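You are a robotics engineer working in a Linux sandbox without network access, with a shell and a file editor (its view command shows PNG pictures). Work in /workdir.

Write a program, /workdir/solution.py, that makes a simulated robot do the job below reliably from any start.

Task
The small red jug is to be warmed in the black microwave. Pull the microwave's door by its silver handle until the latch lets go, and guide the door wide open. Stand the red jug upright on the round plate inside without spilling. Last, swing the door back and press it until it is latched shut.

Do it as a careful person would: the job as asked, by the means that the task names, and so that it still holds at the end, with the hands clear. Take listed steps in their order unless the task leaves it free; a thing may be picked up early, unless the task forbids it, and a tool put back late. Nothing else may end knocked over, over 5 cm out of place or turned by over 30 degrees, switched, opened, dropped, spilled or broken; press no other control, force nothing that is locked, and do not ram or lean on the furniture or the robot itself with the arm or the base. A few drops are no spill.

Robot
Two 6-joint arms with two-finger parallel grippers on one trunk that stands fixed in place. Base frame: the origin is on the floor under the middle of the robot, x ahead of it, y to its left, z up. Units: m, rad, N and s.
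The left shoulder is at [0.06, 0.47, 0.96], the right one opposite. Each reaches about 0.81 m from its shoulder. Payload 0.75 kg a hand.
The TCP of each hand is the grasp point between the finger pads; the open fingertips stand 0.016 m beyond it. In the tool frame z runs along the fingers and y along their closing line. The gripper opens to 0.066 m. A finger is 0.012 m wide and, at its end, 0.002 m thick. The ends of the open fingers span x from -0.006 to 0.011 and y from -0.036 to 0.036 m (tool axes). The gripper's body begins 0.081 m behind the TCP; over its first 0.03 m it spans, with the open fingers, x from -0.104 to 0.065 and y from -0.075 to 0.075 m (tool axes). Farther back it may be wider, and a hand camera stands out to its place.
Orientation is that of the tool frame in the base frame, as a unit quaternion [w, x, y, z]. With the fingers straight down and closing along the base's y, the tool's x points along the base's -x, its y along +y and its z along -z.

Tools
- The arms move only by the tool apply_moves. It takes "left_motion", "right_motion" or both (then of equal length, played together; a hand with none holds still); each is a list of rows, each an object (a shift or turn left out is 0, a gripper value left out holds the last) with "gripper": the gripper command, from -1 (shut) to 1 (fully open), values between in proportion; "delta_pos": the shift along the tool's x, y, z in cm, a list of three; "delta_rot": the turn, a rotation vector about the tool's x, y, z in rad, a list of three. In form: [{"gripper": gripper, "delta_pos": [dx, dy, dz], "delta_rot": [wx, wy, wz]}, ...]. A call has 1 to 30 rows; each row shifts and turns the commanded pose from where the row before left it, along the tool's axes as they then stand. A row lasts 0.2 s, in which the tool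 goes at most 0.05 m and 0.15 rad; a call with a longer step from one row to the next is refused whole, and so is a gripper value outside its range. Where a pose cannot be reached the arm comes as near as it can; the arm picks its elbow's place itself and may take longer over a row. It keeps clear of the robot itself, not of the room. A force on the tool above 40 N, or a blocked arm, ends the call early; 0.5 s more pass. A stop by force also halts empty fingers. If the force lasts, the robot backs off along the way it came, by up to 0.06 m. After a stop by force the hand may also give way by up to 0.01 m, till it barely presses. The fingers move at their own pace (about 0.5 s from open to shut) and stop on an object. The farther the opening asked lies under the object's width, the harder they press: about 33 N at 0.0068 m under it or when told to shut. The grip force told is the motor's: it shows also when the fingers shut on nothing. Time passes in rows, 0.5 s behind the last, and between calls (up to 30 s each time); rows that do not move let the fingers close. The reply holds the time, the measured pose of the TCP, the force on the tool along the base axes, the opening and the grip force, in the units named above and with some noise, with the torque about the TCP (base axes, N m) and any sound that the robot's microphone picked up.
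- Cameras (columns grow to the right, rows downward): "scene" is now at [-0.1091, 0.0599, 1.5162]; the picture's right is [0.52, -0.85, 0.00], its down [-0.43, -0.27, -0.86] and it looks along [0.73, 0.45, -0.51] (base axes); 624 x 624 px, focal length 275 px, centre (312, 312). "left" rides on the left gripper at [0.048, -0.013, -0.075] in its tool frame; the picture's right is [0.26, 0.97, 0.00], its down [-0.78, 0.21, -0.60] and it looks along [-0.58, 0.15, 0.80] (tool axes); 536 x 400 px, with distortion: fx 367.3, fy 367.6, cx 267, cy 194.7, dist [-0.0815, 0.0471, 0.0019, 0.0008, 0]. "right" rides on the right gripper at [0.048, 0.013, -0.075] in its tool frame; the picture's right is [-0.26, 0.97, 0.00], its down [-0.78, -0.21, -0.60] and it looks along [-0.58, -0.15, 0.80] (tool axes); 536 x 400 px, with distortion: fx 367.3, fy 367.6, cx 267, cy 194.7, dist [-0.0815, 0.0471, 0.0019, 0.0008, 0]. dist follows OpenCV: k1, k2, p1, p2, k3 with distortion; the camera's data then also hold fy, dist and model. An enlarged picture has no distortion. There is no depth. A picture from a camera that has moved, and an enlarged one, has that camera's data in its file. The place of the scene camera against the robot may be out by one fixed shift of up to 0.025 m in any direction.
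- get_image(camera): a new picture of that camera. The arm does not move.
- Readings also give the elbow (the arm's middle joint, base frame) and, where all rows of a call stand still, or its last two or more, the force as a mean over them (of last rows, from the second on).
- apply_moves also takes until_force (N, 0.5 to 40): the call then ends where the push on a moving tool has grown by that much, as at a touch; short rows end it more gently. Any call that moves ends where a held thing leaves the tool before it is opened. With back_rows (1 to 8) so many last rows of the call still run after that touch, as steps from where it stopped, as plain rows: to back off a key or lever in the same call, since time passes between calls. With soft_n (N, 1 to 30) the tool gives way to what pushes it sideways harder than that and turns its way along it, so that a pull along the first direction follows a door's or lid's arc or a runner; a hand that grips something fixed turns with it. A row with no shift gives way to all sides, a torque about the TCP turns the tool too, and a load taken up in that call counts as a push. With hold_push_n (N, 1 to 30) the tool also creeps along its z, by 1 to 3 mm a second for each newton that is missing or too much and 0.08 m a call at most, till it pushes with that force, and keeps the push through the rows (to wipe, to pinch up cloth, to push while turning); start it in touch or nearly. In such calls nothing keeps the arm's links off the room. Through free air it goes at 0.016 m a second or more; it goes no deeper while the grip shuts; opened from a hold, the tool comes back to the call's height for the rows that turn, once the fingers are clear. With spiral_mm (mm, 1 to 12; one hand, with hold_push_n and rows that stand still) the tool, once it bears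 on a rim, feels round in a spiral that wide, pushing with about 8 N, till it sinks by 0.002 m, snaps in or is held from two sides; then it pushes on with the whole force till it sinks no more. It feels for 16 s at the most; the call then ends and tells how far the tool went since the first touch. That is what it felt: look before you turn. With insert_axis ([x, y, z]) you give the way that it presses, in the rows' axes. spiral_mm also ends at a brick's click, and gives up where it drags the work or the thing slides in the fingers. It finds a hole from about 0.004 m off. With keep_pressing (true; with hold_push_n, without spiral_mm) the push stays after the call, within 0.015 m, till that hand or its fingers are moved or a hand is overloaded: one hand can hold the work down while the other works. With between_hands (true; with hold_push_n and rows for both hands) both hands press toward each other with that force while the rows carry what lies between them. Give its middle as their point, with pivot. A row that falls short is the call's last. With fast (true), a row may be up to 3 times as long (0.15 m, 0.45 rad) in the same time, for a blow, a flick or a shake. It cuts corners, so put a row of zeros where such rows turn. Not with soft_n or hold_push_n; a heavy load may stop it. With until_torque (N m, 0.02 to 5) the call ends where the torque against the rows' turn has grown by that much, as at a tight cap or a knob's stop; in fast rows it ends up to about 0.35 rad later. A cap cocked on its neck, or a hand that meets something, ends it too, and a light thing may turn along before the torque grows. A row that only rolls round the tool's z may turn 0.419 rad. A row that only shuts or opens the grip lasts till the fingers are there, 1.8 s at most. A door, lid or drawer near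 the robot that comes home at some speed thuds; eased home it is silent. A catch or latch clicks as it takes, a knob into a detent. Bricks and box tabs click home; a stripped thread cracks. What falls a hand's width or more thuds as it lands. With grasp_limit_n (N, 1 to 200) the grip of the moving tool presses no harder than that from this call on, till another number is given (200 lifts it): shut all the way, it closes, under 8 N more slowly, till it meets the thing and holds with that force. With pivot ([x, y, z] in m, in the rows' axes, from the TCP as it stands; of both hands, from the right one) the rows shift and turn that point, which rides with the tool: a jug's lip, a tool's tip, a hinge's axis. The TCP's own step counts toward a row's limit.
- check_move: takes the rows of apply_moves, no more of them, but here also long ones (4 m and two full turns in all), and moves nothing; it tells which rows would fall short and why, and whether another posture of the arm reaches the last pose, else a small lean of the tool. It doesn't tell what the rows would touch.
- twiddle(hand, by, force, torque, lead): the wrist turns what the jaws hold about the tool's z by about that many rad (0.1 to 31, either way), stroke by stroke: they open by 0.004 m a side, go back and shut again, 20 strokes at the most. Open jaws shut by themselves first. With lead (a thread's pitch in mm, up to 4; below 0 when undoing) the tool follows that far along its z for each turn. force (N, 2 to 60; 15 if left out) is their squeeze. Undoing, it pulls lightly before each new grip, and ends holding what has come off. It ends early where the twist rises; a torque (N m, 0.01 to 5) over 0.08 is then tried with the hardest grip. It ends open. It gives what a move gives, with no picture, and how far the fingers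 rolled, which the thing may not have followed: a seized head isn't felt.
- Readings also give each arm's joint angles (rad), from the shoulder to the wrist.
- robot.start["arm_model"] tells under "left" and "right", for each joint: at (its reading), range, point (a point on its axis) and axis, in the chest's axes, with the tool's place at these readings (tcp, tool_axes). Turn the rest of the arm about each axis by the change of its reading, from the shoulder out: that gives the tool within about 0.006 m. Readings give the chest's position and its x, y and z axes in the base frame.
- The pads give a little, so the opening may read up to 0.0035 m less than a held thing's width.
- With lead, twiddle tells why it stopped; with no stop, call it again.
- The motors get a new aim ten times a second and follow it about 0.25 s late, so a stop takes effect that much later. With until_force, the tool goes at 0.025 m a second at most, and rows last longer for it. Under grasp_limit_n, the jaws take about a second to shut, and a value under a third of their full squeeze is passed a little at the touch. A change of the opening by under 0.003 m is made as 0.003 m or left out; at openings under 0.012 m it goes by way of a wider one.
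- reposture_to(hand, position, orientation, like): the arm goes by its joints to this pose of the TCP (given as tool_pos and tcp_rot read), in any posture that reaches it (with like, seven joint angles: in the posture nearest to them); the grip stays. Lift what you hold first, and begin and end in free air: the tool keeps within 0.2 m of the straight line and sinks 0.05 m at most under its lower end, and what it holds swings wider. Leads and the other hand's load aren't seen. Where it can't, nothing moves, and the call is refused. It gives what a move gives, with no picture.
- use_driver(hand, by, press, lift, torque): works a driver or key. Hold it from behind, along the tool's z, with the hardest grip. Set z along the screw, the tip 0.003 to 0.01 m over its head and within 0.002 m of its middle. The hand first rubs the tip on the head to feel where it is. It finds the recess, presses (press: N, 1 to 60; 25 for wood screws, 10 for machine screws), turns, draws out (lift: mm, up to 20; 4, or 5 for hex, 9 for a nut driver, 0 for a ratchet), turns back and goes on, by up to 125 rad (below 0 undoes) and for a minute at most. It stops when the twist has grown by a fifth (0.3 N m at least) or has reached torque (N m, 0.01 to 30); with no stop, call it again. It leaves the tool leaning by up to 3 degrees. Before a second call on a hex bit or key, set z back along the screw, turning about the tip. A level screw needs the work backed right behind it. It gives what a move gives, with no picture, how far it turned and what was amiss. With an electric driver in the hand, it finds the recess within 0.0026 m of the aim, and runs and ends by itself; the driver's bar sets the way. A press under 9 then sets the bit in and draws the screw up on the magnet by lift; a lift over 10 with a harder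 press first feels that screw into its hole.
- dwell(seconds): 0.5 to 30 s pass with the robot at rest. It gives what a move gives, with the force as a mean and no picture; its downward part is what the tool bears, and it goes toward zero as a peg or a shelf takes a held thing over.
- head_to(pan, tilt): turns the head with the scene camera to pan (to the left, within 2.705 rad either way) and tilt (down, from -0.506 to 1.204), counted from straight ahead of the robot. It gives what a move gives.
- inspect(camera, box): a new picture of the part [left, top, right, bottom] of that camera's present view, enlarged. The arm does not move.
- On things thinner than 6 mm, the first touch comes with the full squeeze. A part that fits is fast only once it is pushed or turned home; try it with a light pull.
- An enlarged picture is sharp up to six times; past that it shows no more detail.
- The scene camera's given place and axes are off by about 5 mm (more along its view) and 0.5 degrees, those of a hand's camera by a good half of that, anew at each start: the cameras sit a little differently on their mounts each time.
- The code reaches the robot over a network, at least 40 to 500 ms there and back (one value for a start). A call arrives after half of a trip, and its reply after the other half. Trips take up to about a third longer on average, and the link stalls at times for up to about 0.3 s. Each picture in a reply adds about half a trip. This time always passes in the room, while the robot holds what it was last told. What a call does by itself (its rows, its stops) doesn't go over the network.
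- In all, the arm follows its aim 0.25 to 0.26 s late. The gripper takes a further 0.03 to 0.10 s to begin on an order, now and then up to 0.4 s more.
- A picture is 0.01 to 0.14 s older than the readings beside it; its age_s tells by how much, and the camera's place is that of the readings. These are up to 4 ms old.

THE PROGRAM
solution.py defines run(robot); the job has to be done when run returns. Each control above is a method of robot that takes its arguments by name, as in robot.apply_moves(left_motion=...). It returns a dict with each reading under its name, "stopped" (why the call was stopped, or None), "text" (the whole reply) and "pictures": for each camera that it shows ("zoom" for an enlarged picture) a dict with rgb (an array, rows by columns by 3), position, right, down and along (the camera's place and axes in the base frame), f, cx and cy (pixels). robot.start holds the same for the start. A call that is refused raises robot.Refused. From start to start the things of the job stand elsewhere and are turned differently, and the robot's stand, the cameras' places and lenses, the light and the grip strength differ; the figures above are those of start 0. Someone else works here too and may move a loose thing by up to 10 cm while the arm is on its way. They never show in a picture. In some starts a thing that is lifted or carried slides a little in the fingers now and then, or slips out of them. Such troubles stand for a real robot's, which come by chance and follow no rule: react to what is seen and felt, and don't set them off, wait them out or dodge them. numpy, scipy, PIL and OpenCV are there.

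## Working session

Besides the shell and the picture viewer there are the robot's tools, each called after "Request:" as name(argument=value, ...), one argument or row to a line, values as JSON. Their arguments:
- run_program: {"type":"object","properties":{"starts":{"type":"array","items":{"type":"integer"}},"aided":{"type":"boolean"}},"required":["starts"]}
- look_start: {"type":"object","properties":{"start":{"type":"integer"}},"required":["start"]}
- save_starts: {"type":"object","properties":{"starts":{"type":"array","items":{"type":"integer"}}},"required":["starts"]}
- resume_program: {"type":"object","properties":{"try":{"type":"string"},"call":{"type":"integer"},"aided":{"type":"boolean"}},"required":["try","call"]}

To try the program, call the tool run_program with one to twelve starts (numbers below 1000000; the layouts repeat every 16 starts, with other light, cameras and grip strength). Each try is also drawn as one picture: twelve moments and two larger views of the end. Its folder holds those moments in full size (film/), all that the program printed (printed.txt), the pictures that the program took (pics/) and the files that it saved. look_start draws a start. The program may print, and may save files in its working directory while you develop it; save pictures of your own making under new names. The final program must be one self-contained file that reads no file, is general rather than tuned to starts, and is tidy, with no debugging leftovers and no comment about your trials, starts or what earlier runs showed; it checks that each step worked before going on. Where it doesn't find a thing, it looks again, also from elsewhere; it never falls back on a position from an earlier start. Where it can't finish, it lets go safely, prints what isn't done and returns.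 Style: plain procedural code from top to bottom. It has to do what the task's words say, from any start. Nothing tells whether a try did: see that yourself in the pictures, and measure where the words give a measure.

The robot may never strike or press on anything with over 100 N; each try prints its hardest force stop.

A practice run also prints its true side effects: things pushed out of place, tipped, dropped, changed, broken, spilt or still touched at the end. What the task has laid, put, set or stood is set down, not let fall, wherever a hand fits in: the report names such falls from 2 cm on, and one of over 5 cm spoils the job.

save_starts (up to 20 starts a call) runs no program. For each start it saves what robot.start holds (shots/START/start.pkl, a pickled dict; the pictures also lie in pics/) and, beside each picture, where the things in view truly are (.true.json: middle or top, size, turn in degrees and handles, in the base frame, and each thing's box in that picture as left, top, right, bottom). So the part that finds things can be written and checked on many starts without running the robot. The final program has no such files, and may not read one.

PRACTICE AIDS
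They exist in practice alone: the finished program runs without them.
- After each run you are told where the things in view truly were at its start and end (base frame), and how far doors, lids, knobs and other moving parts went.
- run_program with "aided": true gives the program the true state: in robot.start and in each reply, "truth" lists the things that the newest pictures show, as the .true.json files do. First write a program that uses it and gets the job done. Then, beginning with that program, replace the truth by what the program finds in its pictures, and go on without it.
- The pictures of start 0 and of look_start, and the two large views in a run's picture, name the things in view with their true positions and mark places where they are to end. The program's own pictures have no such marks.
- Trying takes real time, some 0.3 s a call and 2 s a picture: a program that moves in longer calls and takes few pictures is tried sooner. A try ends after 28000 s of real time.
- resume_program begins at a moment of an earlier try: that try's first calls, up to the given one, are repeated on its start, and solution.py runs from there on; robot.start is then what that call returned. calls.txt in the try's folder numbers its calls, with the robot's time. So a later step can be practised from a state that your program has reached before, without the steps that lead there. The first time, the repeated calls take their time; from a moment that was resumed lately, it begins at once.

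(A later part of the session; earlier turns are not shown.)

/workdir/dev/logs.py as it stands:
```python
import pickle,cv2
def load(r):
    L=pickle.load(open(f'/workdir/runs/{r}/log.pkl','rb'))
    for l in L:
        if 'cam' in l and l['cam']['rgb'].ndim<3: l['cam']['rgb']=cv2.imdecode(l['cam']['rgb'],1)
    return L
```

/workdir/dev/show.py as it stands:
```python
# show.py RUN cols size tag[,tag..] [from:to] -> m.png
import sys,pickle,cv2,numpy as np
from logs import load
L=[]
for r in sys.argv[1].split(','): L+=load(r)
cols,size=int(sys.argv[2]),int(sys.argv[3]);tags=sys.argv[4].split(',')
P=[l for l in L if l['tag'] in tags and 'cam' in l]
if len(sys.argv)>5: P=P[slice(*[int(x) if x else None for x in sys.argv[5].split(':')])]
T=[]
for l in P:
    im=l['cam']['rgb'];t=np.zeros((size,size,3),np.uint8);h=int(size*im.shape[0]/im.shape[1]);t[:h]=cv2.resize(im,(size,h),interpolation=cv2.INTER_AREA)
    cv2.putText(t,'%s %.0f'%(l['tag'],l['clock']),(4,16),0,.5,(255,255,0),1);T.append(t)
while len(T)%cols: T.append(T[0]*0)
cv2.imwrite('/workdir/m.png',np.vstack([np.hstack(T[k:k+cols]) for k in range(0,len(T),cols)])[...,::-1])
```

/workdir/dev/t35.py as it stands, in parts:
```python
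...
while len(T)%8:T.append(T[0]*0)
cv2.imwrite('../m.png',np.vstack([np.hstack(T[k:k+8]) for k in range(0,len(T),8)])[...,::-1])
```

Request:
run_program(
  starts=[66,67,69,70,71,73,76,77,78,79,80,92],
  aided=true,
)

```text
start 66: the program ran to its end; ended at 447 s after 210 calls; force stops 0; side effects: none; picture: runs/040_start66/film.png
truly, at the start (base frame, m): microwave door middle [0.646, 0.436, 1.011], turned to 0.0 degrees (shut 0.0, open 100.0); starter culture jug middle [0.798, 0.177, 1.183], turned 144.0 degrees; microwave time dial middle [0.621, 0.192, 1.017], turned to -0.0 degrees (shut 0.0, open 330.0)
truly, at the end (base frame, m): microwave door middle [0.646, 0.436, 1.011], turned to -0.0 degrees (shut 0.0, open 100.0); starter culture jug middle [0.79, 0.413, 0.945], turned -89.0 degrees; microwave time dial middle [0.621, 0.192, 1.017], turned to -0.0 degrees (shut 0.0, open 330.0)
truly, parts that move: microwave door turns from 0 (shut) to 100 (open) degrees: 0 at the start, 0 to 91.6 on the way, -0 at the end; microwave time dial turns from 0 (shut) to 330 (open) degrees: -0 at the start, -0 to -0 on the way, -0 at the end; microwave start button slides from 0 (shut) to 2 (open) mm: -0 at the start, -0 to -0 on the way, -0 at the end; microwave stop button slides from 0 (shut) to 2 (open) mm: -0 at the start, -0 to -0 on the way, -0 at the end; microwave turntable turns from 0 (shut) to 90 (open) degrees: 0 at the start, -0.1 to 0 on the way, -0.1 at the end; rice cooker heat dial turns from 210 (shut) to 0 (open) degrees: 210 at the start, 210 to 210 on the way, 210 at the end; second sideboard drawer slides from 0 (shut) to 320 (open) mm: 0 at the start, 0 to 0 on the way, 0 at the end; first sideboard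 drawer slides from 0 (shut) to 320 (open) mm: 0 at the start, 0 to 230.2 on the way, -0 at the end

start 67: the program ran to its end; ended at 423 s after 216 calls; force stops 2, the hardest at 40 N; side effects: none; picture: runs/040_start67/film.png
truly, at the start (base frame, m): microwave door middle [0.646, 0.536, 1.011], turned to 0.0 degrees (shut 0.0, open 100.0); starter culture jug middle [0.818, 0.277, 1.183], turned -17.0 degrees; microwave plate top [0.826, 0.528, 0.912], turned -90.0 degrees; microwave time dial middle [0.621, 0.292, 1.017], turned to -0.0 degrees (shut 0.0, open 330.0); microwave stop button middle [0.63, 0.314, 0.909], slid to -0.0 (shut 0.0, open 0.002); microwave start button middle [0.63, 0.27, 0.909], slid to -0.0 (shut 0.0, open 0.002)
truly, at the end (base frame, m): microwave door middle [0.646, 0.536, 1.011], turned to -0.0 degrees (shut 0.0, open 100.0); starter culture jug middle [0.797, 0.504, 0.945], turned -86.0 degrees; microwave time dial middle [0.621, 0.292, 1.017], turned to -0.0 degrees (shut 0.0, open 330.0)
truly, parts that move: microwave door turns from 0 (shut) to 100 (open) degrees: 0 at the start, 0 to 91.7 on the way, -0 at the end; microwave time dial turns from 0 (shut) to 330 (open) degrees: -0 at the start, -0 to -0 on the way, -0 at the end; microwave stop button slides from 0 (shut) to 2 (open) mm: -0 at the start, -0 to -0 on the way, -0 at the end; microwave start button slides from 0 (shut) to 2 (open) mm: -0 at the start, -0 to -0 on the way, -0 at the end; microwave turntable turns from 0 (shut) to 90 (open) degrees: 0 at the start, 0 to 0 on the way, -0 at the end; first sideboard drawer slides from 0 (shut) to 320 (open) mm: 0 at the start, 0 to 229.4 on the way, -0 at the end; rice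 cooker heat dial turns from 210 (shut) to 0 (open) degrees: 210 at the start, 210 to 210 on the way, 210 at the end; second sideboard drawer slides from 0 (shut) to 320 (open) mm: 0 at the start, 0 to 0 on the way, 0 at the end

start 69: the program ran to its end; ended at 453 s after 224 calls; force stops 1, the hardest at 40 N; side effects: none; picture: runs/040_start69/film.png
truly, at the start (base frame, m): microwave door middle [0.646, 0.436, 1.011], turned to 0.0 degrees (shut 0.0, open 100.0); starter culture jug middle [0.833, 0.187, 1.183], turned 143.0 degrees; microwave time dial middle [0.621, 0.192, 1.017], turned to -0.0 degrees (shut 0.0, open 330.0)
truly, at the end (base frame, m): microwave door middle [0.646, 0.436, 1.011], turned to -0.0 degrees (shut 0.0, open 100.0); starter culture jug middle [0.797, 0.412, 0.945], turned -84.0 degrees
truly, parts that move: microwave door turns from 0 (shut) to 100 (open) degrees: 0 at the start, 0 to 91.6 on the way, -0 at the end; microwave time dial turns from 0 (shut) to 330 (open) degrees: -0 at the start, -0 to -0 on the way, -0 at the end; microwave start button slides from 0 (shut) to 2 (open) mm: -0 at the start, -0 to -0 on the way, -0 at the end; microwave stop button slides from 0 (shut) to 2 (open) mm: -0 at the start, -0 to -0 on the way, -0 at the end; microwave turntable turns from 0 (shut) to 90 (open) degrees: 0 at the start, 0 to 0 on the way, -0 at the end; rice cooker heat dial turns from 210 (shut) to 0 (open) degrees: 210 at the start, 210 to 210 on the way, 210 at the end; second sideboard drawer slides from 0 (shut) to 320 (open) mm: 0 at the start, 0 to 0 on the way, 0 at the end; first sideboard drawer slides from 0 (shut) to 320 (open) mm: 0 at the start, 0 to 229.5 on the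 way, -0 at the end

start 70: the program ran to its end; ended at 338 s after 203 calls; force stops 2, the hardest at 44 N; side effects: none; picture: runs/040_start70/film.png
truly, at the start (base frame, m): microwave door middle [0.646, 0.436, 1.011], turned to 0.0 degrees (shut 0.0, open 100.0); starter culture jug middle [0.779, 0.248, 1.183], turned -148.0 degrees
truly, at the end (base frame, m): microwave door middle [0.646, 0.436, 1.011], turned to -0.0 degrees (shut 0.0, open 100.0); starter culture jug middle [0.799, 0.413, 0.945], turned -25.0 degrees; microwave time dial middle [0.621, 0.192, 1.017], turned to -0.0 degrees (shut 0.0, open 330.0)
truly, parts that move: microwave door turns from 0 (shut) to 100 (open) degrees: 0 at the start, 0 to 91.5 on the way, -0 at the end; microwave time dial turns from 0 (shut) to 330 (open) degrees: -0 at the start, -0 to -0 on the way, -0 at the end; microwave start button slides from 0 (shut) to 2 (open) mm: -0 at the start, -0 to -0 on the way, -0 at the end; microwave stop button slides from 0 (shut) to 2 (open) mm: -0 at the start, -0 to -0 on the way, -0 at the end; rice cooker heat dial turns from 210 (shut) to 0 (open) degrees: 210 at the start, 210 to 210 on the way, 210 at the end; microwave turntable turns from 0 (shut) to 90 (open) degrees: 0 at the start, 0 to 0 on the way, 0 at the end; second sideboard drawer slides from 0 (shut) to 320 (open) mm: 0 at the start, 0 to 0 on the way, 0 at the end; first sideboard drawer slides from 0 (shut) to 320 (open) mm: 0 at the start, 0 to 225.7 on the way, -0 at the end

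start 71: the program ran to its end; ended at 324 s after 182 calls; force stops 0; side effects: none; picture: runs/040_start71/film.png
truly, at the start (base frame, m): microwave door middle [0.646, 0.536, 1.011], turned to 0.0 degrees (shut 0.0, open 100.0); starter culture jug middle [0.771, 0.392, 1.183], turned 109.0 degrees; microwave time dial middle [0.621, 0.292, 1.017], turned to -0.0 degrees (shut 0.0, open 330.0); microwave stop button middle [0.63, 0.314, 0.909], slid to -0.0 (shut 0.0, open 0.002); microwave start button middle [0.63, 0.27, 0.909], slid to -0.0 (shut 0.0, open 0.002)
truly, at the end (base frame, m): microwave door middle [0.646, 0.536, 1.011], turned to -0.0 degrees (shut 0.0, open 100.0); starter culture jug middle [0.8, 0.545, 0.945], turned 76.0 degrees; microwave time dial middle [0.621, 0.292, 1.017], turned to -0.0 degrees (shut 0.0, open 330.0)
truly, parts that move: microwave door turns from 0 (shut) to 100 (open) degrees: 0 at the start, 0 to 91.3 on the way, -0 at the end; microwave time dial turns from 0 (shut) to 330 (open) degrees: -0 at the start, -0 to -0 on the way, -0 at the end; microwave stop button slides from 0 (shut) to 2 (open) mm: -0 at the start, -0 to -0 on the way, -0 at the end; microwave start button slides from 0 (shut) to 2 (open) mm: -0 at the start, -0 to -0 on the way, -0 at the end; microwave turntable turns from 0 (shut) to 90 (open) degrees: 0 at the start, 0 to 0 on the way, 0 at the end; rice cooker heat dial turns from 210 (shut) to 0 (open) degrees: 210 at the start, 210 to 210 on the way, 210 at the end; second sideboard drawer slides from 0 (shut) to 320 (open) mm: 0 at the start, 0 to 0 on the way, 0 at the end; first sideboard drawer slides from 0 (shut) to 320 (open) mm: 0 at the start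, 0 to 228.9 on the way, -0 at the end

start 73: the program ran to its end; ended at 393 s after 211 calls; force stops 0; side effects: none; picture: runs/040_start73/film.png
truly, at the start (base frame, m): microwave door middle [0.646, 0.436, 1.011], turned to 0.0 degrees (shut 0.0, open 100.0); starter culture jug middle [0.84, 0.246, 1.183], turned -146.0 degrees; microwave time dial middle [0.621, 0.192, 1.017], turned to -0.0 degrees (shut 0.0, open 330.0)
truly, at the end (base frame, m): microwave door middle [0.445, 0.615, 1.011], turned to 92.0 degrees (shut 0.0, open 100.0); starter culture jug middle [0.708, 0.482, 1.183], turned 178.0 degrees; microwave plate top [0.826, 0.428, 0.912], turned -90.0 degrees
truly, parts that move: microwave door turns from 0 (shut) to 100 (open) degrees: 0 at the start, 0 to 92 on the way, 92 at the end; microwave time dial turns from 0 (shut) to 330 (open) degrees: -0 at the start, -0 to -0 on the way, -0 at the end; microwave stop button slides from 0 (shut) to 2 (open) mm: -0 at the start, -0 to -0 on the way, -0 at the end; microwave start button slides from 0 (shut) to 2 (open) mm: -0 at the start, -0 to -0 on the way, -0 at the end; rice cooker heat dial turns from 210 (shut) to 0 (open) degrees: 210 at the start, 210 to 210 on the way, 210 at the end; microwave turntable turns from 0 (shut) to 90 (open) degrees: 0 at the start, 0 to 0 on the way, 0 at the end; second sideboard drawer slides from 0 (shut) to 320 (open) mm: 0 at the start, 0 to 0 on the way, 0 at the end; first sideboard drawer slides from 0 (shut) to 320 (open) mm: 0 at the start, 0 to 234.3 on the way, -0 at the end
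Not done: standing the jug on the plate and latching the door (the jug wasn't seen by both cameras).

start 76: the program ran to its end; ended at 390 s after 226 calls; force stops 15, the hardest at 55 N; side effects: none; picture: runs/040_start76/film.png
truly, at the start (base frame, m): microwave door middle [0.646, 0.436, 1.011], turned to 0.0 degrees (shut 0.0, open 100.0); starter culture jug middle [0.861, 0.221, 1.183], turned -124.0 degrees; microwave time dial middle [0.621, 0.192, 1.017], turned to -0.0 degrees (shut 0.0, open 330.0)
truly, at the end (base frame, m): microwave door middle [0.445, 0.615, 1.011], turned to 92.0 degrees (shut 0.0, open 100.0); starter culture jug middle [0.873, 0.427, 1.183], turned 168.0 degrees; microwave plate top [0.826, 0.428, 0.912], turned -90.0 degrees
truly, parts that move: microwave door turns from 0 (shut) to 100 (open) degrees: 0 at the start, 0 to 92 on the way, 92 at the end; microwave time dial turns from 0 (shut) to 330 (open) degrees: -0 at the start, -0 to -0 on the way, -0 at the end; microwave stop button slides from 0 (shut) to 2 (open) mm: -0 at the start, -0 to -0 on the way, -0 at the end; microwave start button slides from 0 (shut) to 2 (open) mm: -0 at the start, -0 to -0 on the way, -0 at the end; microwave turntable turns from 0 (shut) to 90 (open) degrees: 0 at the start, 0 to 0 on the way, 0 at the end; rice cooker heat dial turns from 210 (shut) to 0 (open) degrees: 210 at the start, 210 to 210 on the way, 210 at the end; second sideboard drawer slides from 0 (shut) to 320 (open) mm: 0 at the start, 0 to 0 on the way, 0 at the end; first sideboard drawer slides from 0 (shut) to 320 (open) mm: 0 at the start, 0 to 225.7 on the way, 0.2 at the end
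Not done: standing the jug on the plate and latching the door (the spoon couldn't be picked up).

start 77: the program ran to its end; ended at 328 s after 191 calls; force stops 0; side effects: none; picture: runs/040_start77/film.png
truly, at the start (base frame, m): microwave door middle [0.646, 0.436, 1.011], turned to 0.0 degrees (shut 0.0, open 100.0); starter culture jug middle [0.707, 0.237, 1.183], turned 122.0 degrees; microwave time dial middle [0.621, 0.192, 1.017], turned to -0.0 degrees (shut 0.0, open 330.0); microwave stop button middle [0.63, 0.214, 0.909], slid to -0.0 (shut 0.0, open 0.002); microwave start button middle [0.63, 0.17, 0.909], slid to -0.0 (shut 0.0, open 0.002)
truly, at the end (base frame, m): microwave door middle [0.646, 0.436, 1.011], turned to -0.0 degrees (shut 0.0, open 100.0); starter culture jug middle [0.795, 0.449, 0.945], turned 77.0 degrees; microwave plate top [0.826, 0.428, 0.912], turned -90.0 degrees; microwave time dial middle [0.621, 0.192, 1.017], turned to -0.0 degrees (shut 0.0, open 330.0)
truly, parts that move: microwave door turns from 0 (shut) to 100 (open) degrees: 0 at the start, 0 to 91.2 on the way, -0 at the end; microwave time dial turns from 0 (shut) to 330 (open) degrees: -0 at the start, -0 to -0 on the way, -0 at the end; microwave stop button slides from 0 (shut) to 2 (open) mm: -0 at the start, -0 to -0 on the way, -0 at the end; microwave start button slides from 0 (shut) to 2 (open) mm: -0 at the start, -0 to -0 on the way, -0 at the end; microwave turntable turns from 0 (shut) to 90 (open) degrees: 0 at the start, 0 to 0.1 on the way, 0.1 at the end; rice cooker heat dial turns from 210 (shut) to 0 (open) degrees: 210 at the start, 210 to 210 on the way, 210 at the end; second sideboard drawer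 slides from 0 (shut) to 320 (open) mm: 0 at the start, 0 to 0 on the way, 0 at the end; first sideboard drawer slides from 0 (shut) to 320 (open) mm: 0 at the start, 0 to 0 on the way, 0 at the end

start 78: the program ran to its end; ended at 391 s after 216 calls; force stops 0; side effects: none; picture: runs/040_start78/film.png
truly, at the start (base frame, m): microwave door middle [0.646, 0.536, 1.011], turned to 0.0 degrees (shut 0.0, open 100.0); starter culture jug middle [0.866, 0.293, 1.183], turned 50.0 degrees; microwave plate top [0.826, 0.528, 0.912], turned -90.0 degrees; microwave time dial middle [0.621, 0.292, 1.017], turned to -0.0 degrees (shut 0.0, open 330.0); microwave stop button middle [0.63, 0.314, 0.909], slid to -0.0 (shut 0.0, open 0.002); microwave start button middle [0.63, 0.27, 0.909], slid to -0.0 (shut 0.0, open 0.002)
truly, at the end (base frame, m): microwave door middle [0.646, 0.536, 1.011], turned to -0.0 degrees (shut 0.0, open 100.0); microwave time dial middle [0.621, 0.292, 1.017], turned to -0.0 degrees (shut 0.0, open 330.0)
truly, parts that move: microwave door turns from 0 (shut) to 100 (open) degrees: 0 at the start, 0 to 91.9 on the way, -0 at the end; microwave time dial turns from 0 (shut) to 330 (open) degrees: -0 at the start, -0 to -0 on the way, -0 at the end; microwave stop button slides from 0 (shut) to 2 (open) mm: -0 at the start, -0 to -0 on the way, -0 at the end; microwave start button slides from 0 (shut) to 2 (open) mm: -0 at the start, -0 to -0 on the way, -0 at the end; microwave turntable turns from 0 (shut) to 90 (open) degrees: 0 at the start, 0 to 0 on the way, -0 at the end; rice cooker heat dial turns from 210 (shut) to 0 (open) degrees: 210 at the start, 210 to 210 on the way, 210 at the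 end; second sideboard drawer slides from 0 (shut) to 320 (open) mm: 0 at the start, 0 to 0 on the way, 0 at the end; first sideboard drawer slides from 0 (shut) to 320 (open) mm: 0 at the start, 0 to 233 on the way, -0 at the end

start 79: the program ran to its end; ended at 148 s after 80 calls; force stops 0; side effects: none; picture: runs/040_start79/film.png
truly, at the start (base frame, m): microwave door middle [0.482, -0.431, 1.011], turned to 0.0 degrees (shut 0.0, open 100.0); starter culture jug middle [0.425, -0.621, 1.183], turned 41.0 degrees; microwave time dial middle [0.291, -0.586, 1.017], turned to -0.0 degrees (shut 0.0, open 330.0); microwave stop button middle [0.313, -0.577, 0.909], slid to -0.0 (shut 0.0, open 0.002); microwave start button middle [0.282, -0.608, 0.909], slid to -0.0 (shut 0.0, open 0.002); microwave turntable middle [0.604, -0.565, 0.908], turned to 0.0 degrees (shut 0.0, open 90.0)
truly, at the end (base frame, m): microwave door middle [0.482, -0.431, 1.011], turned to -0.0 degrees (shut 0.0, open 100.0); starter culture jug middle [0.614, -0.494, 0.945], turned 69.0 degrees; microwave plate top [0.604, -0.565, 0.912], turned -135.0 degrees; microwave time dial middle [0.291, -0.586, 1.017], turned to -0.0 degrees (shut 0.0, open 330.0); microwave stop button middle [0.313, -0.577, 0.909], slid to -0.0 (shut 0.0, open 0.002); microwave start button middle [0.282, -0.608, 0.909], slid to -0.0 (shut 0.0, open 0.002)
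truly, parts that move: microwave door turns from 0 (shut) to 100 (open) degrees: 0 at the start, 0 to 79.9 on the way, -0 at the end; microwave time dial turns from 0 (shut) to 330 (open) degrees: -0 at the start, -0 to -0 on the way, -0 at the end; microwave stop button slides from 0 (shut) to 2 (open) mm: -0 at the start, -0 to -0 on the way, -0 at the end; microwave start button slides from 0 (shut) to 2 (open) mm: -0 at the start, -0 to -0 on the way, -0 at the end; microwave turntable turns from 0 (shut) to 90 (open) degrees: 0 at the start, -0.1 to 0.1 on the way, 0.1 at the end; rice cooker heat dial turns from 210 (shut) to 0 (open) degrees: 210 at the start, 210 to 210 on the way, 210 at the end; first sideboard drawer slides from 0 (shut) to 320 (open) mm: 0 at the start, 0 to 0 on the way, 0 at the end

start 80: the program ran to its end; ended at 361 s after 203 calls; force stops 2, the hardest at 43 N; side effects: none; picture: runs/040_start80/film.png
truly, at the start (base frame, m): microwave door middle [0.646, 0.436, 1.011], turned to 0.0 degrees (shut 0.0, open 100.0); starter culture jug middle [0.81, 0.18, 1.183], turned 38.0 degrees; microwave plate top [0.826, 0.428, 0.912], turned -90.0 degrees; microwave time dial middle [0.621, 0.192, 1.017], turned to -0.0 degrees (shut 0.0, open 330.0); microwave stop button middle [0.63, 0.214, 0.909], slid to -0.0 (shut 0.0, open 0.002)
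truly, at the end (base frame, m): microwave door middle [0.646, 0.436, 1.011], turned to -0.0 degrees (shut 0.0, open 100.0); starter culture jug middle [0.794, 0.414, 0.945], turned -92.0 degrees; microwave time dial middle [0.621, 0.192, 1.017], turned to -0.0 degrees (shut 0.0, open 330.0)
truly, parts that move: microwave door turns from 0 (shut) to 100 (open) degrees: 0 at the start, 0 to 92 on the way, -0 at the end; microwave time dial turns from 0 (shut) to 330 (open) degrees: -0 at the start, -0 to -0 on the way, -0 at the end; microwave stop button slides from 0 (shut) to 2 (open) mm: -0 at the start, -0 to -0 on the way, -0 at the end; microwave start button slides from 0 (shut) to 2 (open) mm: -0 at the start, -0 to -0 on the way, -0 at the end; microwave turntable turns from 0 (shut) to 90 (open) degrees: 0 at the start, 0 to 0.1 on the way, -0 at the end; first sideboard drawer slides from 0 (shut) to 320 (open) mm: 0 at the start, 0 to 223.6 on the way, -0 at the end; rice cooker heat dial turns from 210 (shut) to 0 (open) degrees: 210 at the start, 210 to 210 on the way, 210 at the end; second sideboard drawer slides from 0 (shut) to 320 (open) mm: 0 at the start, 0 to 0 on the way, 0 at the end

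start 92: the program ran to its end; ended at 270 s after 166 calls; force stops 5, the hardest at 42 N; side effects: best spoon was pushed out of place; picture: runs/040_start92/film.png
truly, at the start (base frame, m): microwave door middle [0.646, 0.436, 1.011], turned to 0.0 degrees (shut 0.0, open 100.0); starter culture jug middle [0.861, 0.221, 1.183], turned -124.0 degrees; microwave time dial middle [0.621, 0.192, 1.017], turned to -0.0 degrees (shut 0.0, open 330.0); microwave stop button middle [0.63, 0.214, 0.909], slid to -0.0 (shut 0.0, open 0.002); microwave start button middle [0.63, 0.17, 0.909], slid to -0.0 (shut 0.0, open 0.002)
truly, at the end (base frame, m): microwave door middle [0.445, 0.612, 1.011], turned to 90.8 degrees (shut 0.0, open 100.0); starter culture jug middle [0.861, 0.221, 1.183], turned -124.0 degrees; microwave plate top [0.826, 0.428, 0.912], turned -90.0 degrees
truly, parts that move: microwave door turns from 0 (shut) to 100 (open) degrees: 0 at the start, 0 to 90.8 on the way, 90.8 at the end; microwave time dial turns from 0 (shut) to 330 (open) degrees: -0 at the start, -0 to -0 on the way, -0 at the end; microwave stop button slides from 0 (shut) to 2 (open) mm: -0 at the start, -0 to -0 on the way, -0 at the end; microwave start button slides from 0 (shut) to 2 (open) mm: -0 at the start, -0 to -0 on the way, -0 at the end; microwave turntable turns from 0 (shut) to 90 (open) degrees: 0 at the start, 0 to 0 on the way, 0 at the end; first sideboard drawer slides from 0 (shut) to 320 (open) mm: 0 at the start, 0 to 224.2 on the way, 0 at the end; rice cooker heat dial turns from 210 (shut) to 0 (open) degrees: 210 at the start, 210 to 210 on the way, 210 at the end; second sideboard drawer slides from 0 (shut) to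 320 (open) mm: 0 at the start, 0 to 0 on the way, 0 at the end
Not done: standing the jug on the plate and latching the door (the spoon wasn't found again).
Not done: putting the spoon back (the spoon wasn't found again).
```

```bash
cd /workdir; grep -v " settle \| afresh \| down \| leg " runs/040_start92/trace.txt | sed -n '22,200p' | cut -c1-170
```

```text
89 slid 0.2233 (0.0069, 33.5) [18.4, 4.2, 5.0] 
96 pull 0.40333912 [-0.0273  1.2448]
99 spoon 0.58748794 [-0.2251 -0.2498  0.695 ] 1.5
99 snapshot drawer
117 cut stopped in row 4 (left hand): the force on the tool passed its limit at 40 N (the readings are from after the stop); the commanded pose is now the measured one ['
119 cut stopped in row 4 (left hand): the force on the tool passed its limit at 40 N (the readings are from after the stop); the commanded pose is now the measured one ['
120 leaning (0.0086, 33.2) [ 0.0092 -0.0044  0.0303]
133 at end [0.0003 0.0005 0.0007]
139 snapshot armed
140 armed (0.0125, 33.2) -0.0062111802 [0.007 0.    0.149]
140 snapshot raked
161 laid (0.0053, 33.5) [ 0.0114 -0.0032  0.0034]
167 snapshot laid
167 jug [ 0.2428 -0.3869  1.15  ] True
170 ahead [-0.0076 -0.0006  0.    ]
170 yaw 2.3829968 234
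170 plan [ 0.2427 -0.3875  1.15  ] 234 0.8586 None None
174 spoon 0.531157 [-0.2487 -0.253   0.695 ] 0
194 cut stopped in row 4 (left hand): the force on the tool passed its limit at 41 N (the readings are from after the stop); the commanded pose is now the measured one ['
199 cut stopped in row 14 (left hand): the force on the tool passed its limit at 42 N (the readings are from after the stop); the commanded pose is now the measured one [
200 leaning (0.0073, 33.7) [0.0237 0.0007 0.0476]
210 at end [-0.0002 -0.0003  0.0001]
220 spoon 0.19427289 [-0.2258 -0.2966  0.695 ] 15
222 spoon 0.28986606 [-0.2169 -0.2523  0.695 ] -13.5
223 spoon 0.18902814 [-0.2187 -0.2584  0.695 ] -12
223 snapshot lost
228 lost
228 lost
228 FAILED standing the jug on the plate and latching the door the spoon wasn't found again
231 spoon 0.20471728 [-0.2263 -0.3007  0.695 ] 16.5
233 spoon 0.2925777 [-0.217  -0.2513  0.695 ] -13.5
234 spoon 0.19405189 [-0.2177 -0.2541  0.695 ] -13.5
234 snapshot lost
239 lost
239 lost
239 FAILED putting the spoon back the spoon wasn't found again
239 pull 0.3986248 [ 0.7141 -0.1463]
257 cut stopped in row 6 (left hand): the force on the tool passed its limit at 40 N (the readings are from after the stop); the commanded pose is now the measured one ['
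262 pushed 0 [-0.0091  0.0003 -0.0101] [-22.0, 1.8, 9.5] 
263 pushed -0.005 [-0.0046  0.0005 -0.0104] [-22.6, 0.9, 8.8] 
264 pushed -0.01 [-0.0003  0.0008 -0.0107] [-29.0, 4.1, 13.1] heard: click
```

```bash
cd /workdir; grep -v " settle \| afresh \| down \| leg " runs/040_start76/trace.txt | sed -n '22,200p' | sed 's/(left hand): the force on the tool passed.*now the measured one//' | cut -c1-130
```

```text
79 on pull (0.0067, 32.7) [ 0.0009 -0.0001 -0.0001]
90 slid 0.2259 (0.007, 32.7) [19.1, 3.8, 3.6] 
95 pull 0.4193003 [-0.33    1.0199]
99 spoon 0.60696435 [-0.2264 -0.2509  0.695 ] 1.5
99 snapshot drawer
118 cut stopped in row 3 '] 3 [-0.2056  0.7578  1.457  -0.1317  1.6141 -0.1642] [-0.2066  0.6801  1.4616 -0.13    1.6275 -0.1803]
120 cut stopped in row 3 '] 3 [-0.2056  0.7578  1.457  -0.1317  1.6141 -0.1642] [-0.206   0.6813  1.459  -0.1309  1.6314 -0.182 ]
121 leaning (0.0086, 33.2) [ 0.0072 -0.0015  0.0302]
134 at end [ 0.0002 -0.0006 -0.0003]
140 snapshot armed
141 armed (0.0125, 32.8) 0.6009549 [ 0.0035 -0.0012  0.1484]
141 jug [ 0.2437 -0.3868  1.15  ] True
141 stroke 0.8589 0.8388 0.8304 -1 -5.363 -0.062 0.0261
148 ahead [-0.0276 -0.0034  0.    ]
154 lane (0.0125, 33.0) [ 0.001  -0.0003 -0.002 ]
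159 swept (0.0125, 32.8) [ 0.0011  0.0017 -0.0024]
172 armed (0.0125, 32.9) 0.4484881 [0.0137 0.0013 0.1501]
172 jug [ 0.2163 -0.4406  1.15  ] True
172 stroke 0.8494 0.8387 0.685 1 27.07 0.06499 0.0384
178 ahead [0.002  0.0014 0.    ]
190 lane (0.0125, 33.0) [ 0.0002 -0.0005  0.0017]
210 swept (0.0125, 32.5) [0.0005 0.0006 0.0062]
221 armed (0.0125, 32.9) -0.0062111802 [0.007 0.    0.149]
221 snapshot raked
242 laid (0.0115, 33.2) [ 0.0084 -0.0047  0.0032]
248 snapshot laid
248 jug [ 0.2611 -0.1974  1.15  ] True
252 ahead [-0.0092 -0.0006  0.    ]
252 yaw 0.7279387 168
252 plan [ 0.2611 -0.198   1.15  ] 168 0.8447 None None
256 spoon 0.37545007 [-0.1984 -0.279   0.695 ] 7.5
270 unsettled 7 16 [[0.29, 1.43, 1.43, -1.14, 1.43, 0.97], [-0.62, -0.28, -0.13, -1.43, 0.51, -0.72]]
272 cut stopped in row 1 '] 1 [-0.3182  0.7064  1.8424  0.4604  0.3238 -0.867 ] [-0.3217  0.6653  1.8385  0.4733  0.316  -0.9112]
274 leaning (0.0, 25.8) [ 0.1135 -0.0245 -0.0708]
281 spoon 0.3673816 [-0.1986 -0.2791  0.695 ] 7.5
287 cut stopped in row 10 '] 10 [-0.3184  0.6816  1.8488  0.4375  0.3403 -0.843 ] [-0.3272  0.6524  1.8491  0.4209  0.3469 -0.8689
289 cut stopped in row 3 '] 3 [-0.3184  0.6978  1.8453  0.4532  0.3289 -0.8596] [-0.3291  0.656   1.8491  0.4407  0.3327 -0.9071]
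292 cut stopped in row 5 '] 6 [-0.3184  0.706   1.8434  0.4613  0.3233 -0.8682] [-0.3304  0.6577  1.8471  0.4387  0.3261 -0.9179]
294 leaning (0.0, 26.0) [ 0.1076 -0.0286 -0.0704]
301 spoon 0.36573696 [-0.1984 -0.2821  0.695 ] 7.5
307 cut stopped in row 10 '] 10 [-0.3253  0.6838  1.8437  0.4384  0.3447 -0.8499] [-0.3325  0.6545  1.8451  0.4135  0.3501 -0.8669
309 cut stopped in row 2 '] 2 [-0.3253  0.6999  1.8402  0.4538  0.3333 -0.8663] [-0.3367  0.6568  1.8454  0.4369  0.3383 -0.9081]
312 cut stopped in row 6 '] 6 [-0.3253  0.7081  1.8383  0.4618  0.3277 -0.8748] [-0.3389  0.6602  1.8448  0.4566  0.3272 -0.9424]
314 leaning (0.0, 25.6) [ 0.1075 -0.0315 -0.0707]
322 spoon 0.34249088 [-0.1987 -0.2791  0.695 ] 7.5
327 cut stopped in row 10 '] 10 [-0.3185  0.6815  1.8491  0.4377  0.3402 -0.8434] [-0.3271  0.6532  1.8518  0.4195  0.339  -0.875 
329 cut stopped in row 2 '] 2 [-0.3185  0.6977  1.8456  0.4535  0.3288 -0.8601] [-0.3311  0.6564  1.852   0.449   0.3253 -0.9221]
332 cut stopped in row 6 '] 6 [-0.3185  0.7058  1.8437  0.4616  0.3232 -0.8687] [-0.3325  0.6578  1.8508  0.451   0.3195 -0.9344]
334 leaning (0.0, 25.9) [ 0.1072 -0.0293 -0.0707]
341 spoon 0.36122593 [-0.2008 -0.2631  0.695 ] 4.5
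347 cut stopped in row 10 '] 10 [-0.2827  0.6691  1.8786  0.3941  0.3043 -0.7208] [-0.2858  0.6343  1.8843  0.3476  0.332  -0.6857
349 cut stopped in row 3 '] 3 [-0.2827  0.6855  1.8751  0.4105  0.2925 -0.738 ] [-0.2909  0.6414  1.8847  0.3777  0.3051 -0.74  ]
352 cut stopped in row 5 '] 6 [-0.2827  0.6938  1.8731  0.4191  0.2867 -0.7469] [-0.2926  0.6444  1.8868  0.388   0.2884 -0.7657]
354 leaning (0.0, 25.4) [ 0.1023 -0.0147 -0.0724]
361 spoon 0.3548718 [-0.1991 -0.2786  0.695 ] 7.5
361 FAILED standing the jug on the plate and latching the door the spoon couldn't be picked up
363 spoon 0.35283163 [-0.1991 -0.2789  0.695 ] 7.5
363 pull 0.41959023 [ 0.1591 -0.3012]
383 pushed 0 [-0.0066 -0.0002 -0.0091] [-21.7, 1.4, 10.3] 
384 pushed -0.005 [-0.0013 -0.0004 -0.0094] [-21.5, 0.5, 10.5] heard: click
```

```bash
cd /workdir; for r in 76 67 66; do echo $r; grep " leg \| cut " runs/040_start$r/trace.txt | sed 's/(left hand): the force on the tool passed.*now the measured one//' | awk '{ if ($2=="leg" || 1) print }' | cut -c1-90 | head -9; done; for r in 66 67 69 70 71 73 78 80; do echo $r; grep " leaning \| cut \|armed (\| laid (\|stroke" runs/040_start$r/trace.txt | sed 's/(left hand): the force on the tool passed.*now the measured one//' | cut -c1-75; done; cd dev; python3 show.py 040_start76,040_start92 4 400 leaning,armed,laid,lost,swept 0:16
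```

```text
76
81 leg 0.03567 0.003 [ 0.0078 -0.0004  0.0004] [22.0, -1.5, -12.3]
82 leg 0.07056 0.00423 [ 0.0099 -0.0002  0.0011] [20.7, -3.0, -12.5]
84 leg 0.1054 0.00548 [ 0.0124 -0.0004  0.0018] [21.2, -1.2, -5.3]
85 leg 0.1403 0.00601 [ 0.0137 -0.0006  0.0018] [20.1, -1.2, -2.7]
87 leg 0.1752 0.00628 [ 0.0153 -0.0007  0.0022] [19.6, -2.0, -0.8]
88 leg 0.2101 0.00636 [ 0.0162 -0.0011  0.0021] [19.8, 1.7, -0.7]
90 leg 0.245 0.00643 [ 0.0191 -0.0011  0.0019] [19.1, 3.8, 3.6]
118 cut stopped in row 3 '] 3 [-0.2056  0.7578  1.457  -0.1317  1.6141 -0.1642] [-0.2066  
120 cut stopped in row 3 '] 3 [-0.2056  0.7578  1.457  -0.1317  1.6141 -0.1642] [-0.206   
67
98 cut stopped in row 5 '] 5 [ 0.0414  0.6055  2.2262 -0.     -0.4528  1.6007] [ 0.0407  0
102 leg 0.03597 0.003 [ 0.0108 -0.      0.0013] [31.0, 0.0, -21.3]
103 leg 0.07081 0.00513 [ 0.0139 -0.0002  0.0015] [30.0, -0.3, -21.0]
105 leg 0.1056 0.00723 [ 0.0184 -0.0003  0.0015] [29.5, 0.4, -11.8]
107 leg 0.1405 0.008 [ 0.0187 -0.0001  0.002 ] [26.9, -2.7, -8.9]
109 leg 0.1753 0.008 [ 0.0217 -0.0001  0.0025] [30.6, -1.0, -9.3]
110 leg 0.2102 0.008 [0.0236 0.0017 0.0033] [29.9, 1.1, -11.8]
112 leg 0.245 0.008 [ 0.0267 -0.0003  0.0028] [29.8, -4.8, -7.6]
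132 leg 0.245 0.003 [ 0.0171 -0.0019 -0.0002] [30.4, -4.6, -17.5]
66
108 leg 0.03581 0.003 [0.0075 0.001  0.0022] [22.5, -4.1, -18.6]
110 leg 0.07068 0.00486 [0.0091 0.0008 0.0022] [21.4, -3.3, -16.2]
112 leg 0.1055 0.00648 [0.0112 0.0004 0.0023] [21.4, -2.6, -15.4]
114 leg 0.1404 0.008 [0.0141 0.0006 0.0022] [21.1, -2.8, -7.0]
115 leg 0.1753 0.008 [0.0156 0.0005 0.002 ] [19.5, -1.4, -4.6]
117 leg 0.2101 0.008 [0.0173 0.0001 0.0019] [20.6, -1.8, -3.2]
119 leg 0.245 0.008 [ 0.018  -0.0017  0.0015] [19.2, -0.8, -0.6]
381 leg 0.199 0.003 [-0.0048 -0.001  -0.0038] [-22.0, 2.6, 14.7]
383 leg 0.1675 0.00153 [-0.0078  0.0009 -0.0058] [-21.1, 4.6, 9.9]
66
157 leaning (0.0088, 29.8) [-0.0015 -0.0001  0.0012]
181 armed (0.0112, 30.1) 0.6244755 [ 0.0014 -0.0012  0.1481]
181 stroke 0.8084 0.8144 0.6572 1 21.59 -0.01565 0
225 armed (0.0112, 30.2) 0.5283547 [ 0.0046 -0.0064  0.1486]
250 laid (0.0105, 29.9) [-0.0001  0.0022  0.0018]
67
98 cut stopped in row 5 '] 5 [ 0.0414  0.6055  2.2262 -0.     -0.4528  1.60
165 leaning (0.0085, 32.8) [ 0.0001 -0.0004 -0.0002]
184 armed (0.012, 32.9) 0.621094 [ 0.0002 -0.0024  0.1479]
184 stroke 0.7583 0.7643 0.6586 1 15.03 0.003893 0
220 armed (0.012, 33.2) 0.5694652 [-0.0016 -0.0034  0.1476]
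243 laid (0.0115, 32.7) [ 0.0065 -0.0004  0.0019]
291 cut stopped in row 4 '] 12 [ 0.4141  0.3746  0.9177 -1.0699  1.2395  1.
69
162 leaning (0.0087, 27.2) [ 0.0016 -0.0009 -0.0003]
184 armed (0.0123, 27.3) 0.6406144 [-0.0012 -0.0013  0.1477]
184 stroke 0.8411 0.836 0.6576 1 25.91 -0.01782 0.0111
239 armed (0.0123, 27.2) 0.6323536 [ 0.0062 -0.0027  0.1489]
258 cut stopped in row 17 '] 17 [-0.2411  0.6686  1.8506 -0.0558  0.7843 -0
266 laid (0.0109, 27.1) [ 0.001  -0.0004  0.0029]
70
122 cut stopped in row 4 '] 4 [-0.2036  0.73    1.5011 -0.1304  1.5981 -0.1
124 cut stopped in row 3 '] 3 [-0.2036  0.73    1.5011 -0.1304  1.5981 -0.1
125 leaning (0.0086, 31.0) [0.0072 0.001  0.0286]
144 armed (0.0126, 30.8) 0.58823407 [ 0.0089 -0.0005  0.1493]
144 stroke 0.7642 0.7702 0.6587 1 15.77 0.04754 0
176 armed (0.0126, 31.0) 0.62145764 [ 0.0089 -0.0035  0.1493]
196 laid (0.0126, 31.0) [ 0.0049 -0.0019  0.0022]
71
126 leaning (0.0084, 32.8) [ 0.0008  0.0002 -0.0009]
144 armed (0.0122, 32.8) 0.44073334 [0.0118 0.0017 0.1498]
144 stroke 0.7233 0.7293 0.6579 1 10.42 -0.05627 0
174 armed (0.0119, 33.3) 0.5534963 [ 0.0085 -0.0016  0.1492]
195 laid (0.0107, 33.0) [0.0075 0.0011 0.0015]
73
136 leaning (0.0085, 26.1) [ 0.0004  0.0021 -0.0005]
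156 armed (0.012, 25.9) -0.0062111802 [0.007 0.    0.149]
178 laid (0.0109, 26.3) [ 0.005  -0.0016  0.0018]
214 leaning (0.0086, 25.5) [ 0.0004 -0.0012 -0.0003]
234 armed (0.0122, 26.6) 0.29060975 [ 0.0166 -0.0001  0.1505]
234 stroke 0.8257 0.8309 0.6852 1 22.83 0.05147 0.01795
278 armed (0.0121, 25.6) 0.36376554 [ 0.0105 -0.0013  0.1496]
278 stroke 0.6928 0.6988 0.6588 -1 -5.961 0.04878 0
309 armed (0.0121, 25.8) 0.17856541 [ 0.0069 -0.0068  0.149 ]
331 laid (0.011, 26.2) [ 0.0088 -0.0013  0.0017]
78
145 leaning (0.0086, 26.6) [ 0.     -0.0014 -0.0015]
165 armed (0.0122, 27.8) 0.28811312 [ 0.013  -0.0014  0.15  ]
165 stroke 0.8136 0.8196 0.6596 1 21.87 -0.05812 0
204 armed (0.012, 26.9) -0.0062111802 [0.007 0.    0.149]
225 laid (0.0109, 26.9) [0.0105 0.0007 0.0034]
80
126 cut stopped in row 2 '] 2 [-0.2065  0.7189  1.517  -0.1322  1.5931 -0.1
128 cut stopped in row 3 '] 3 [-0.2065  0.7189  1.517  -0.1322  1.5931 -0.1
129 leaning (0.0086, 27.6) [ 0.0053 -0.0043  0.0296]
147 armed (0.0126, 27.7) 0.5325325 [-0.0036 -0.0027  0.1473]
147 stroke 0.7943 0.8003 0.6574 1 19.82 -0.05611 0
182 armed (0.0125, 27.8) 0.64200896 [ 0.008  -0.0026  0.1492]
203 laid (0.0113, 27.9) [ 0.0064 -0.0021  0.0017]
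```

View /workdir/m.png

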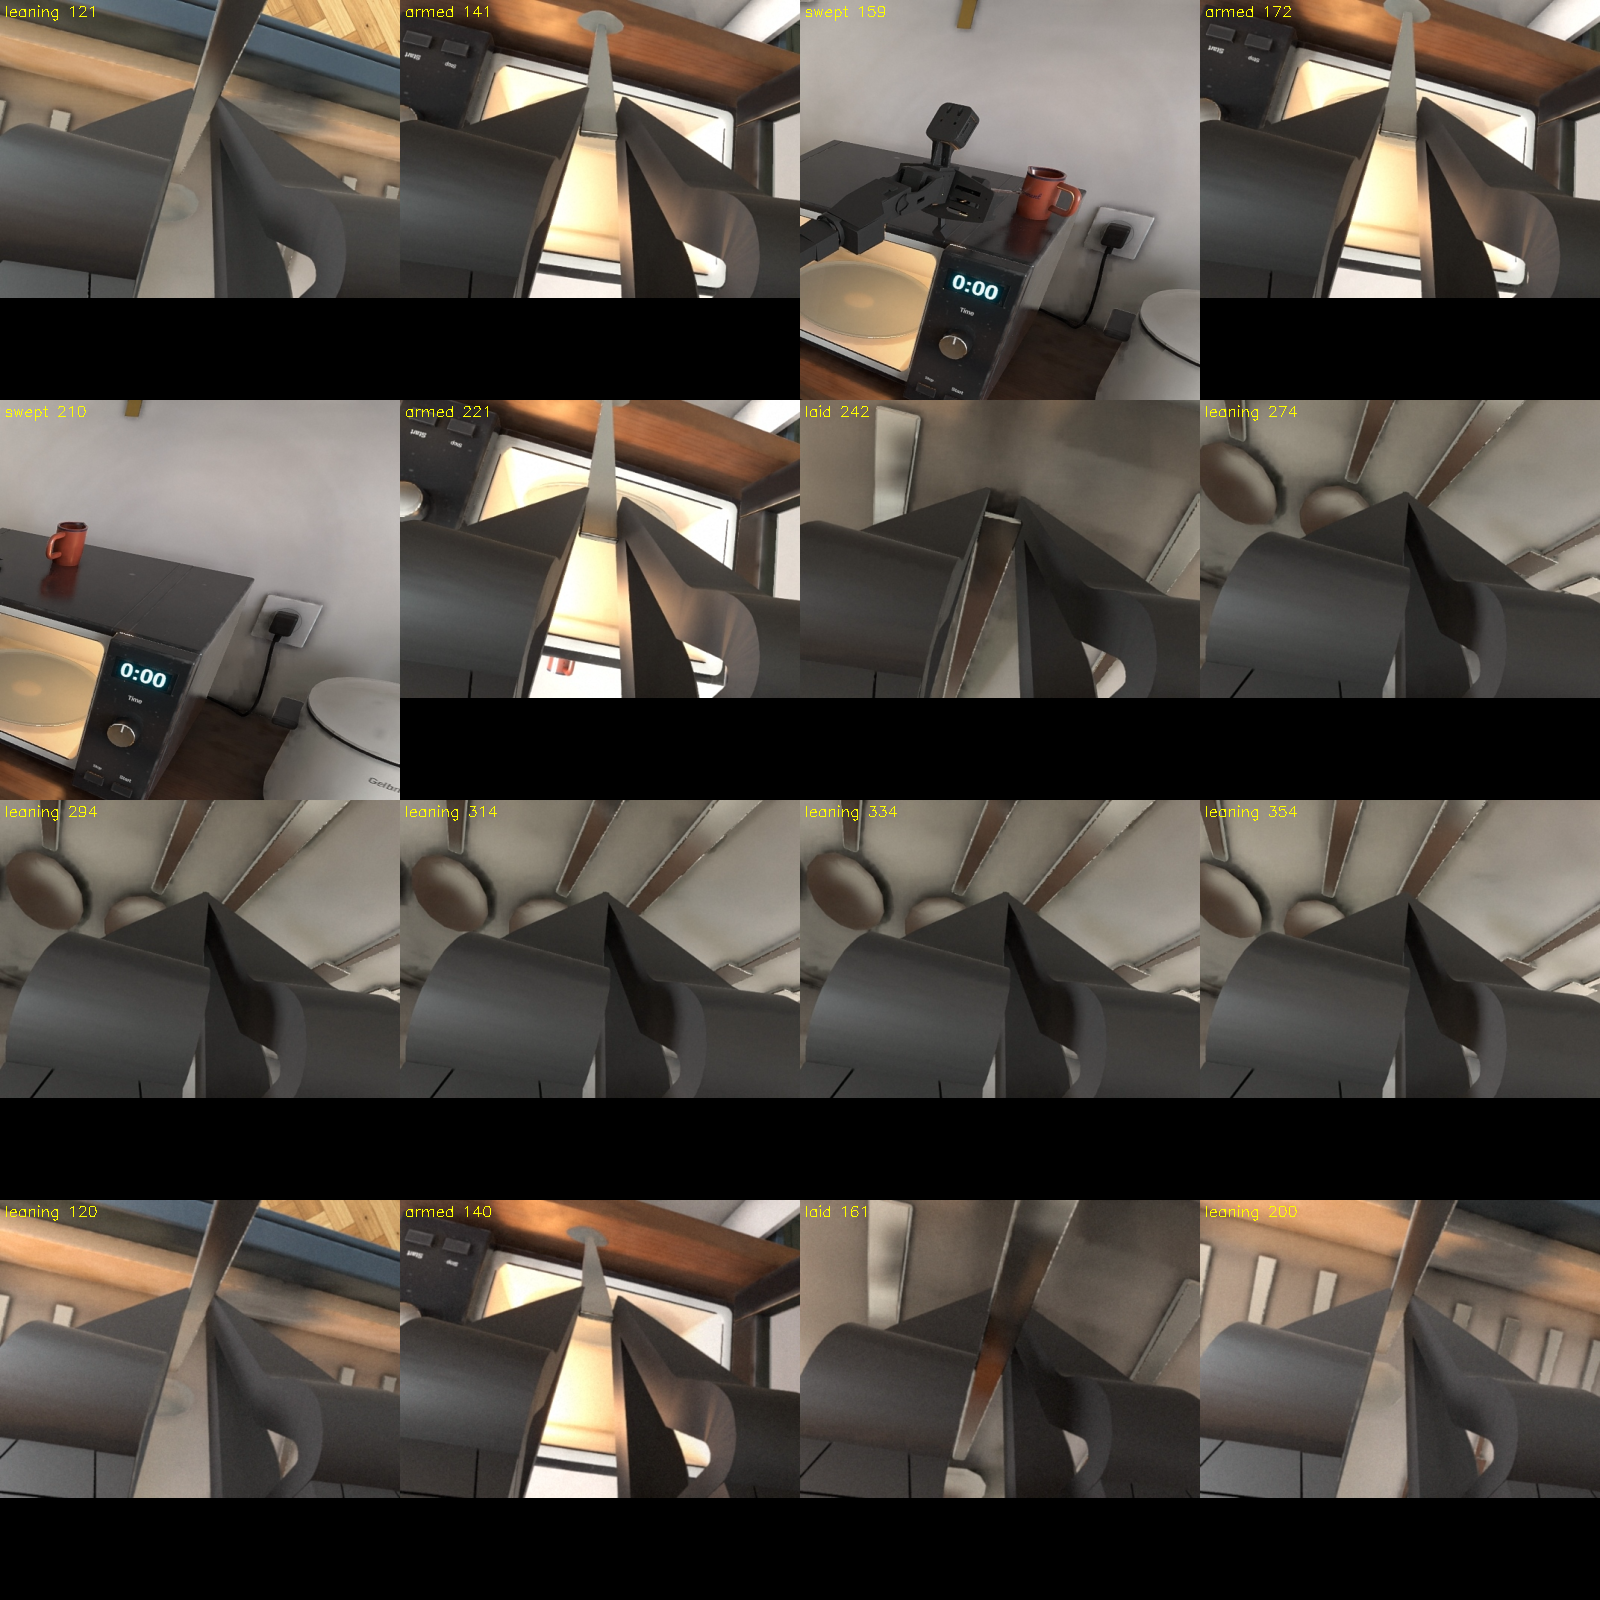

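```bash
cd /workdir; grep -v " settle \| afresh \| down \| leg " runs/040_start73/trace.txt | sed -n '/^331/,$p' | cut -c1-120 | head -24; cd dev; python3 - <<'E'
import sys;sys.path.insert(0,'..')
from logs import load
import cv2,numpy as np
T=[]
def add(l,r,box=None):
    im=l['cam']['rgb'];t=np.zeros((300,400,3),np.uint8)
    if im.shape[0]==im.shape[1]: t[:,:300]=cv2.resize(im,(300,300),interpolation=cv2.INTER_AREA)
    else: t[:]=cv2.resize(im,(400,300),interpolation=cv2.INTER_AREA)
    cv2.putText(t,'%s %s %.0f'%(r,l['tag'],l['clock']),(4,16),0,.5,(255,255,0),1);T.append(t)
for r in('73','78'):
    L=load('040_start'+r)
    for l in L:
        if l['tag']=='armed': add(l,r)
L=load('040_start73')
for l in [l for l in L if l['tag'] in('ahead','jug') and l['clock']>335][:2]: add(l,'73')
L=load('040_start76')
for l in [l for l in L if l['tag'] in('spoon',) and l['clock']>250][:1]: add(l,'76')
for l in [l for l in L if l['tag'] in('lane',)]: add(l,'76')
L=load('040_start92')
for l in [l for l in L if l['tag'] in('spoon',) and l['clock']>215][1:2]: add(l,'92')
while len(T)%4:T.append(T[0]*0)
cv2.imwrite('../m.png',np.vstack([np.hstack(T[k:k+4]) for k in range(0,len(T),4)])[...,::-1])
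E
```

```text
331 laid (0.011, 26.2) [ 0.0088 -0.0013  0.0017]
337 snapshot laid
337 jug [ 0.0934 -0.141   1.15  ] True
342 ahead [-0.0024 -0.0008  0.    ]
342 yaw 0.56111264 177
344 ahead [-0.042 -0.005  0.   ]
344 jug [ 0.0934 -0.141   1.15  ] True
346 ahead [-0.0052 -0.0012  0.    ]
346 yaw 0.5633012 177
349 ahead [-0.042  -0.0044  0.    ]
349 jug [ 0.0934 -0.141   1.15  ] True
352 ahead [-0.0036 -0.0006  0.    ]
352 yaw 0.56347793 177
354 ahead [-0.042 -0.005  0.   ]
354 jug [ 0.0934 -0.141   1.15  ] True
356 ahead [-0.0036 -0.0006  0.    ]
356 yaw 0.56319785 177
359 ahead [-0.042 -0.005  0.   ]
359 FAILED standing the jug on the plate and latching the door the jug wasn't seen by both cameras
363 spoon 0.48806843 [-0.2174 -0.2517  0.695 ] 0
363 pull 0.36723593 [-0.2965 -0.2321]
384 pushed 0 [-0.0068 -0.0032 -0.0064] [-18.2, 3.0, 7.6] 
386 pushed -0.005 [-0.0012 -0.0029 -0.0065] [-19.9, 3.7, 5.8] 
386 pushed -0.01 [ 0.0007 -0.0029 -0.007 ] [-32.1, 4.5, 11.6] heard: click
```

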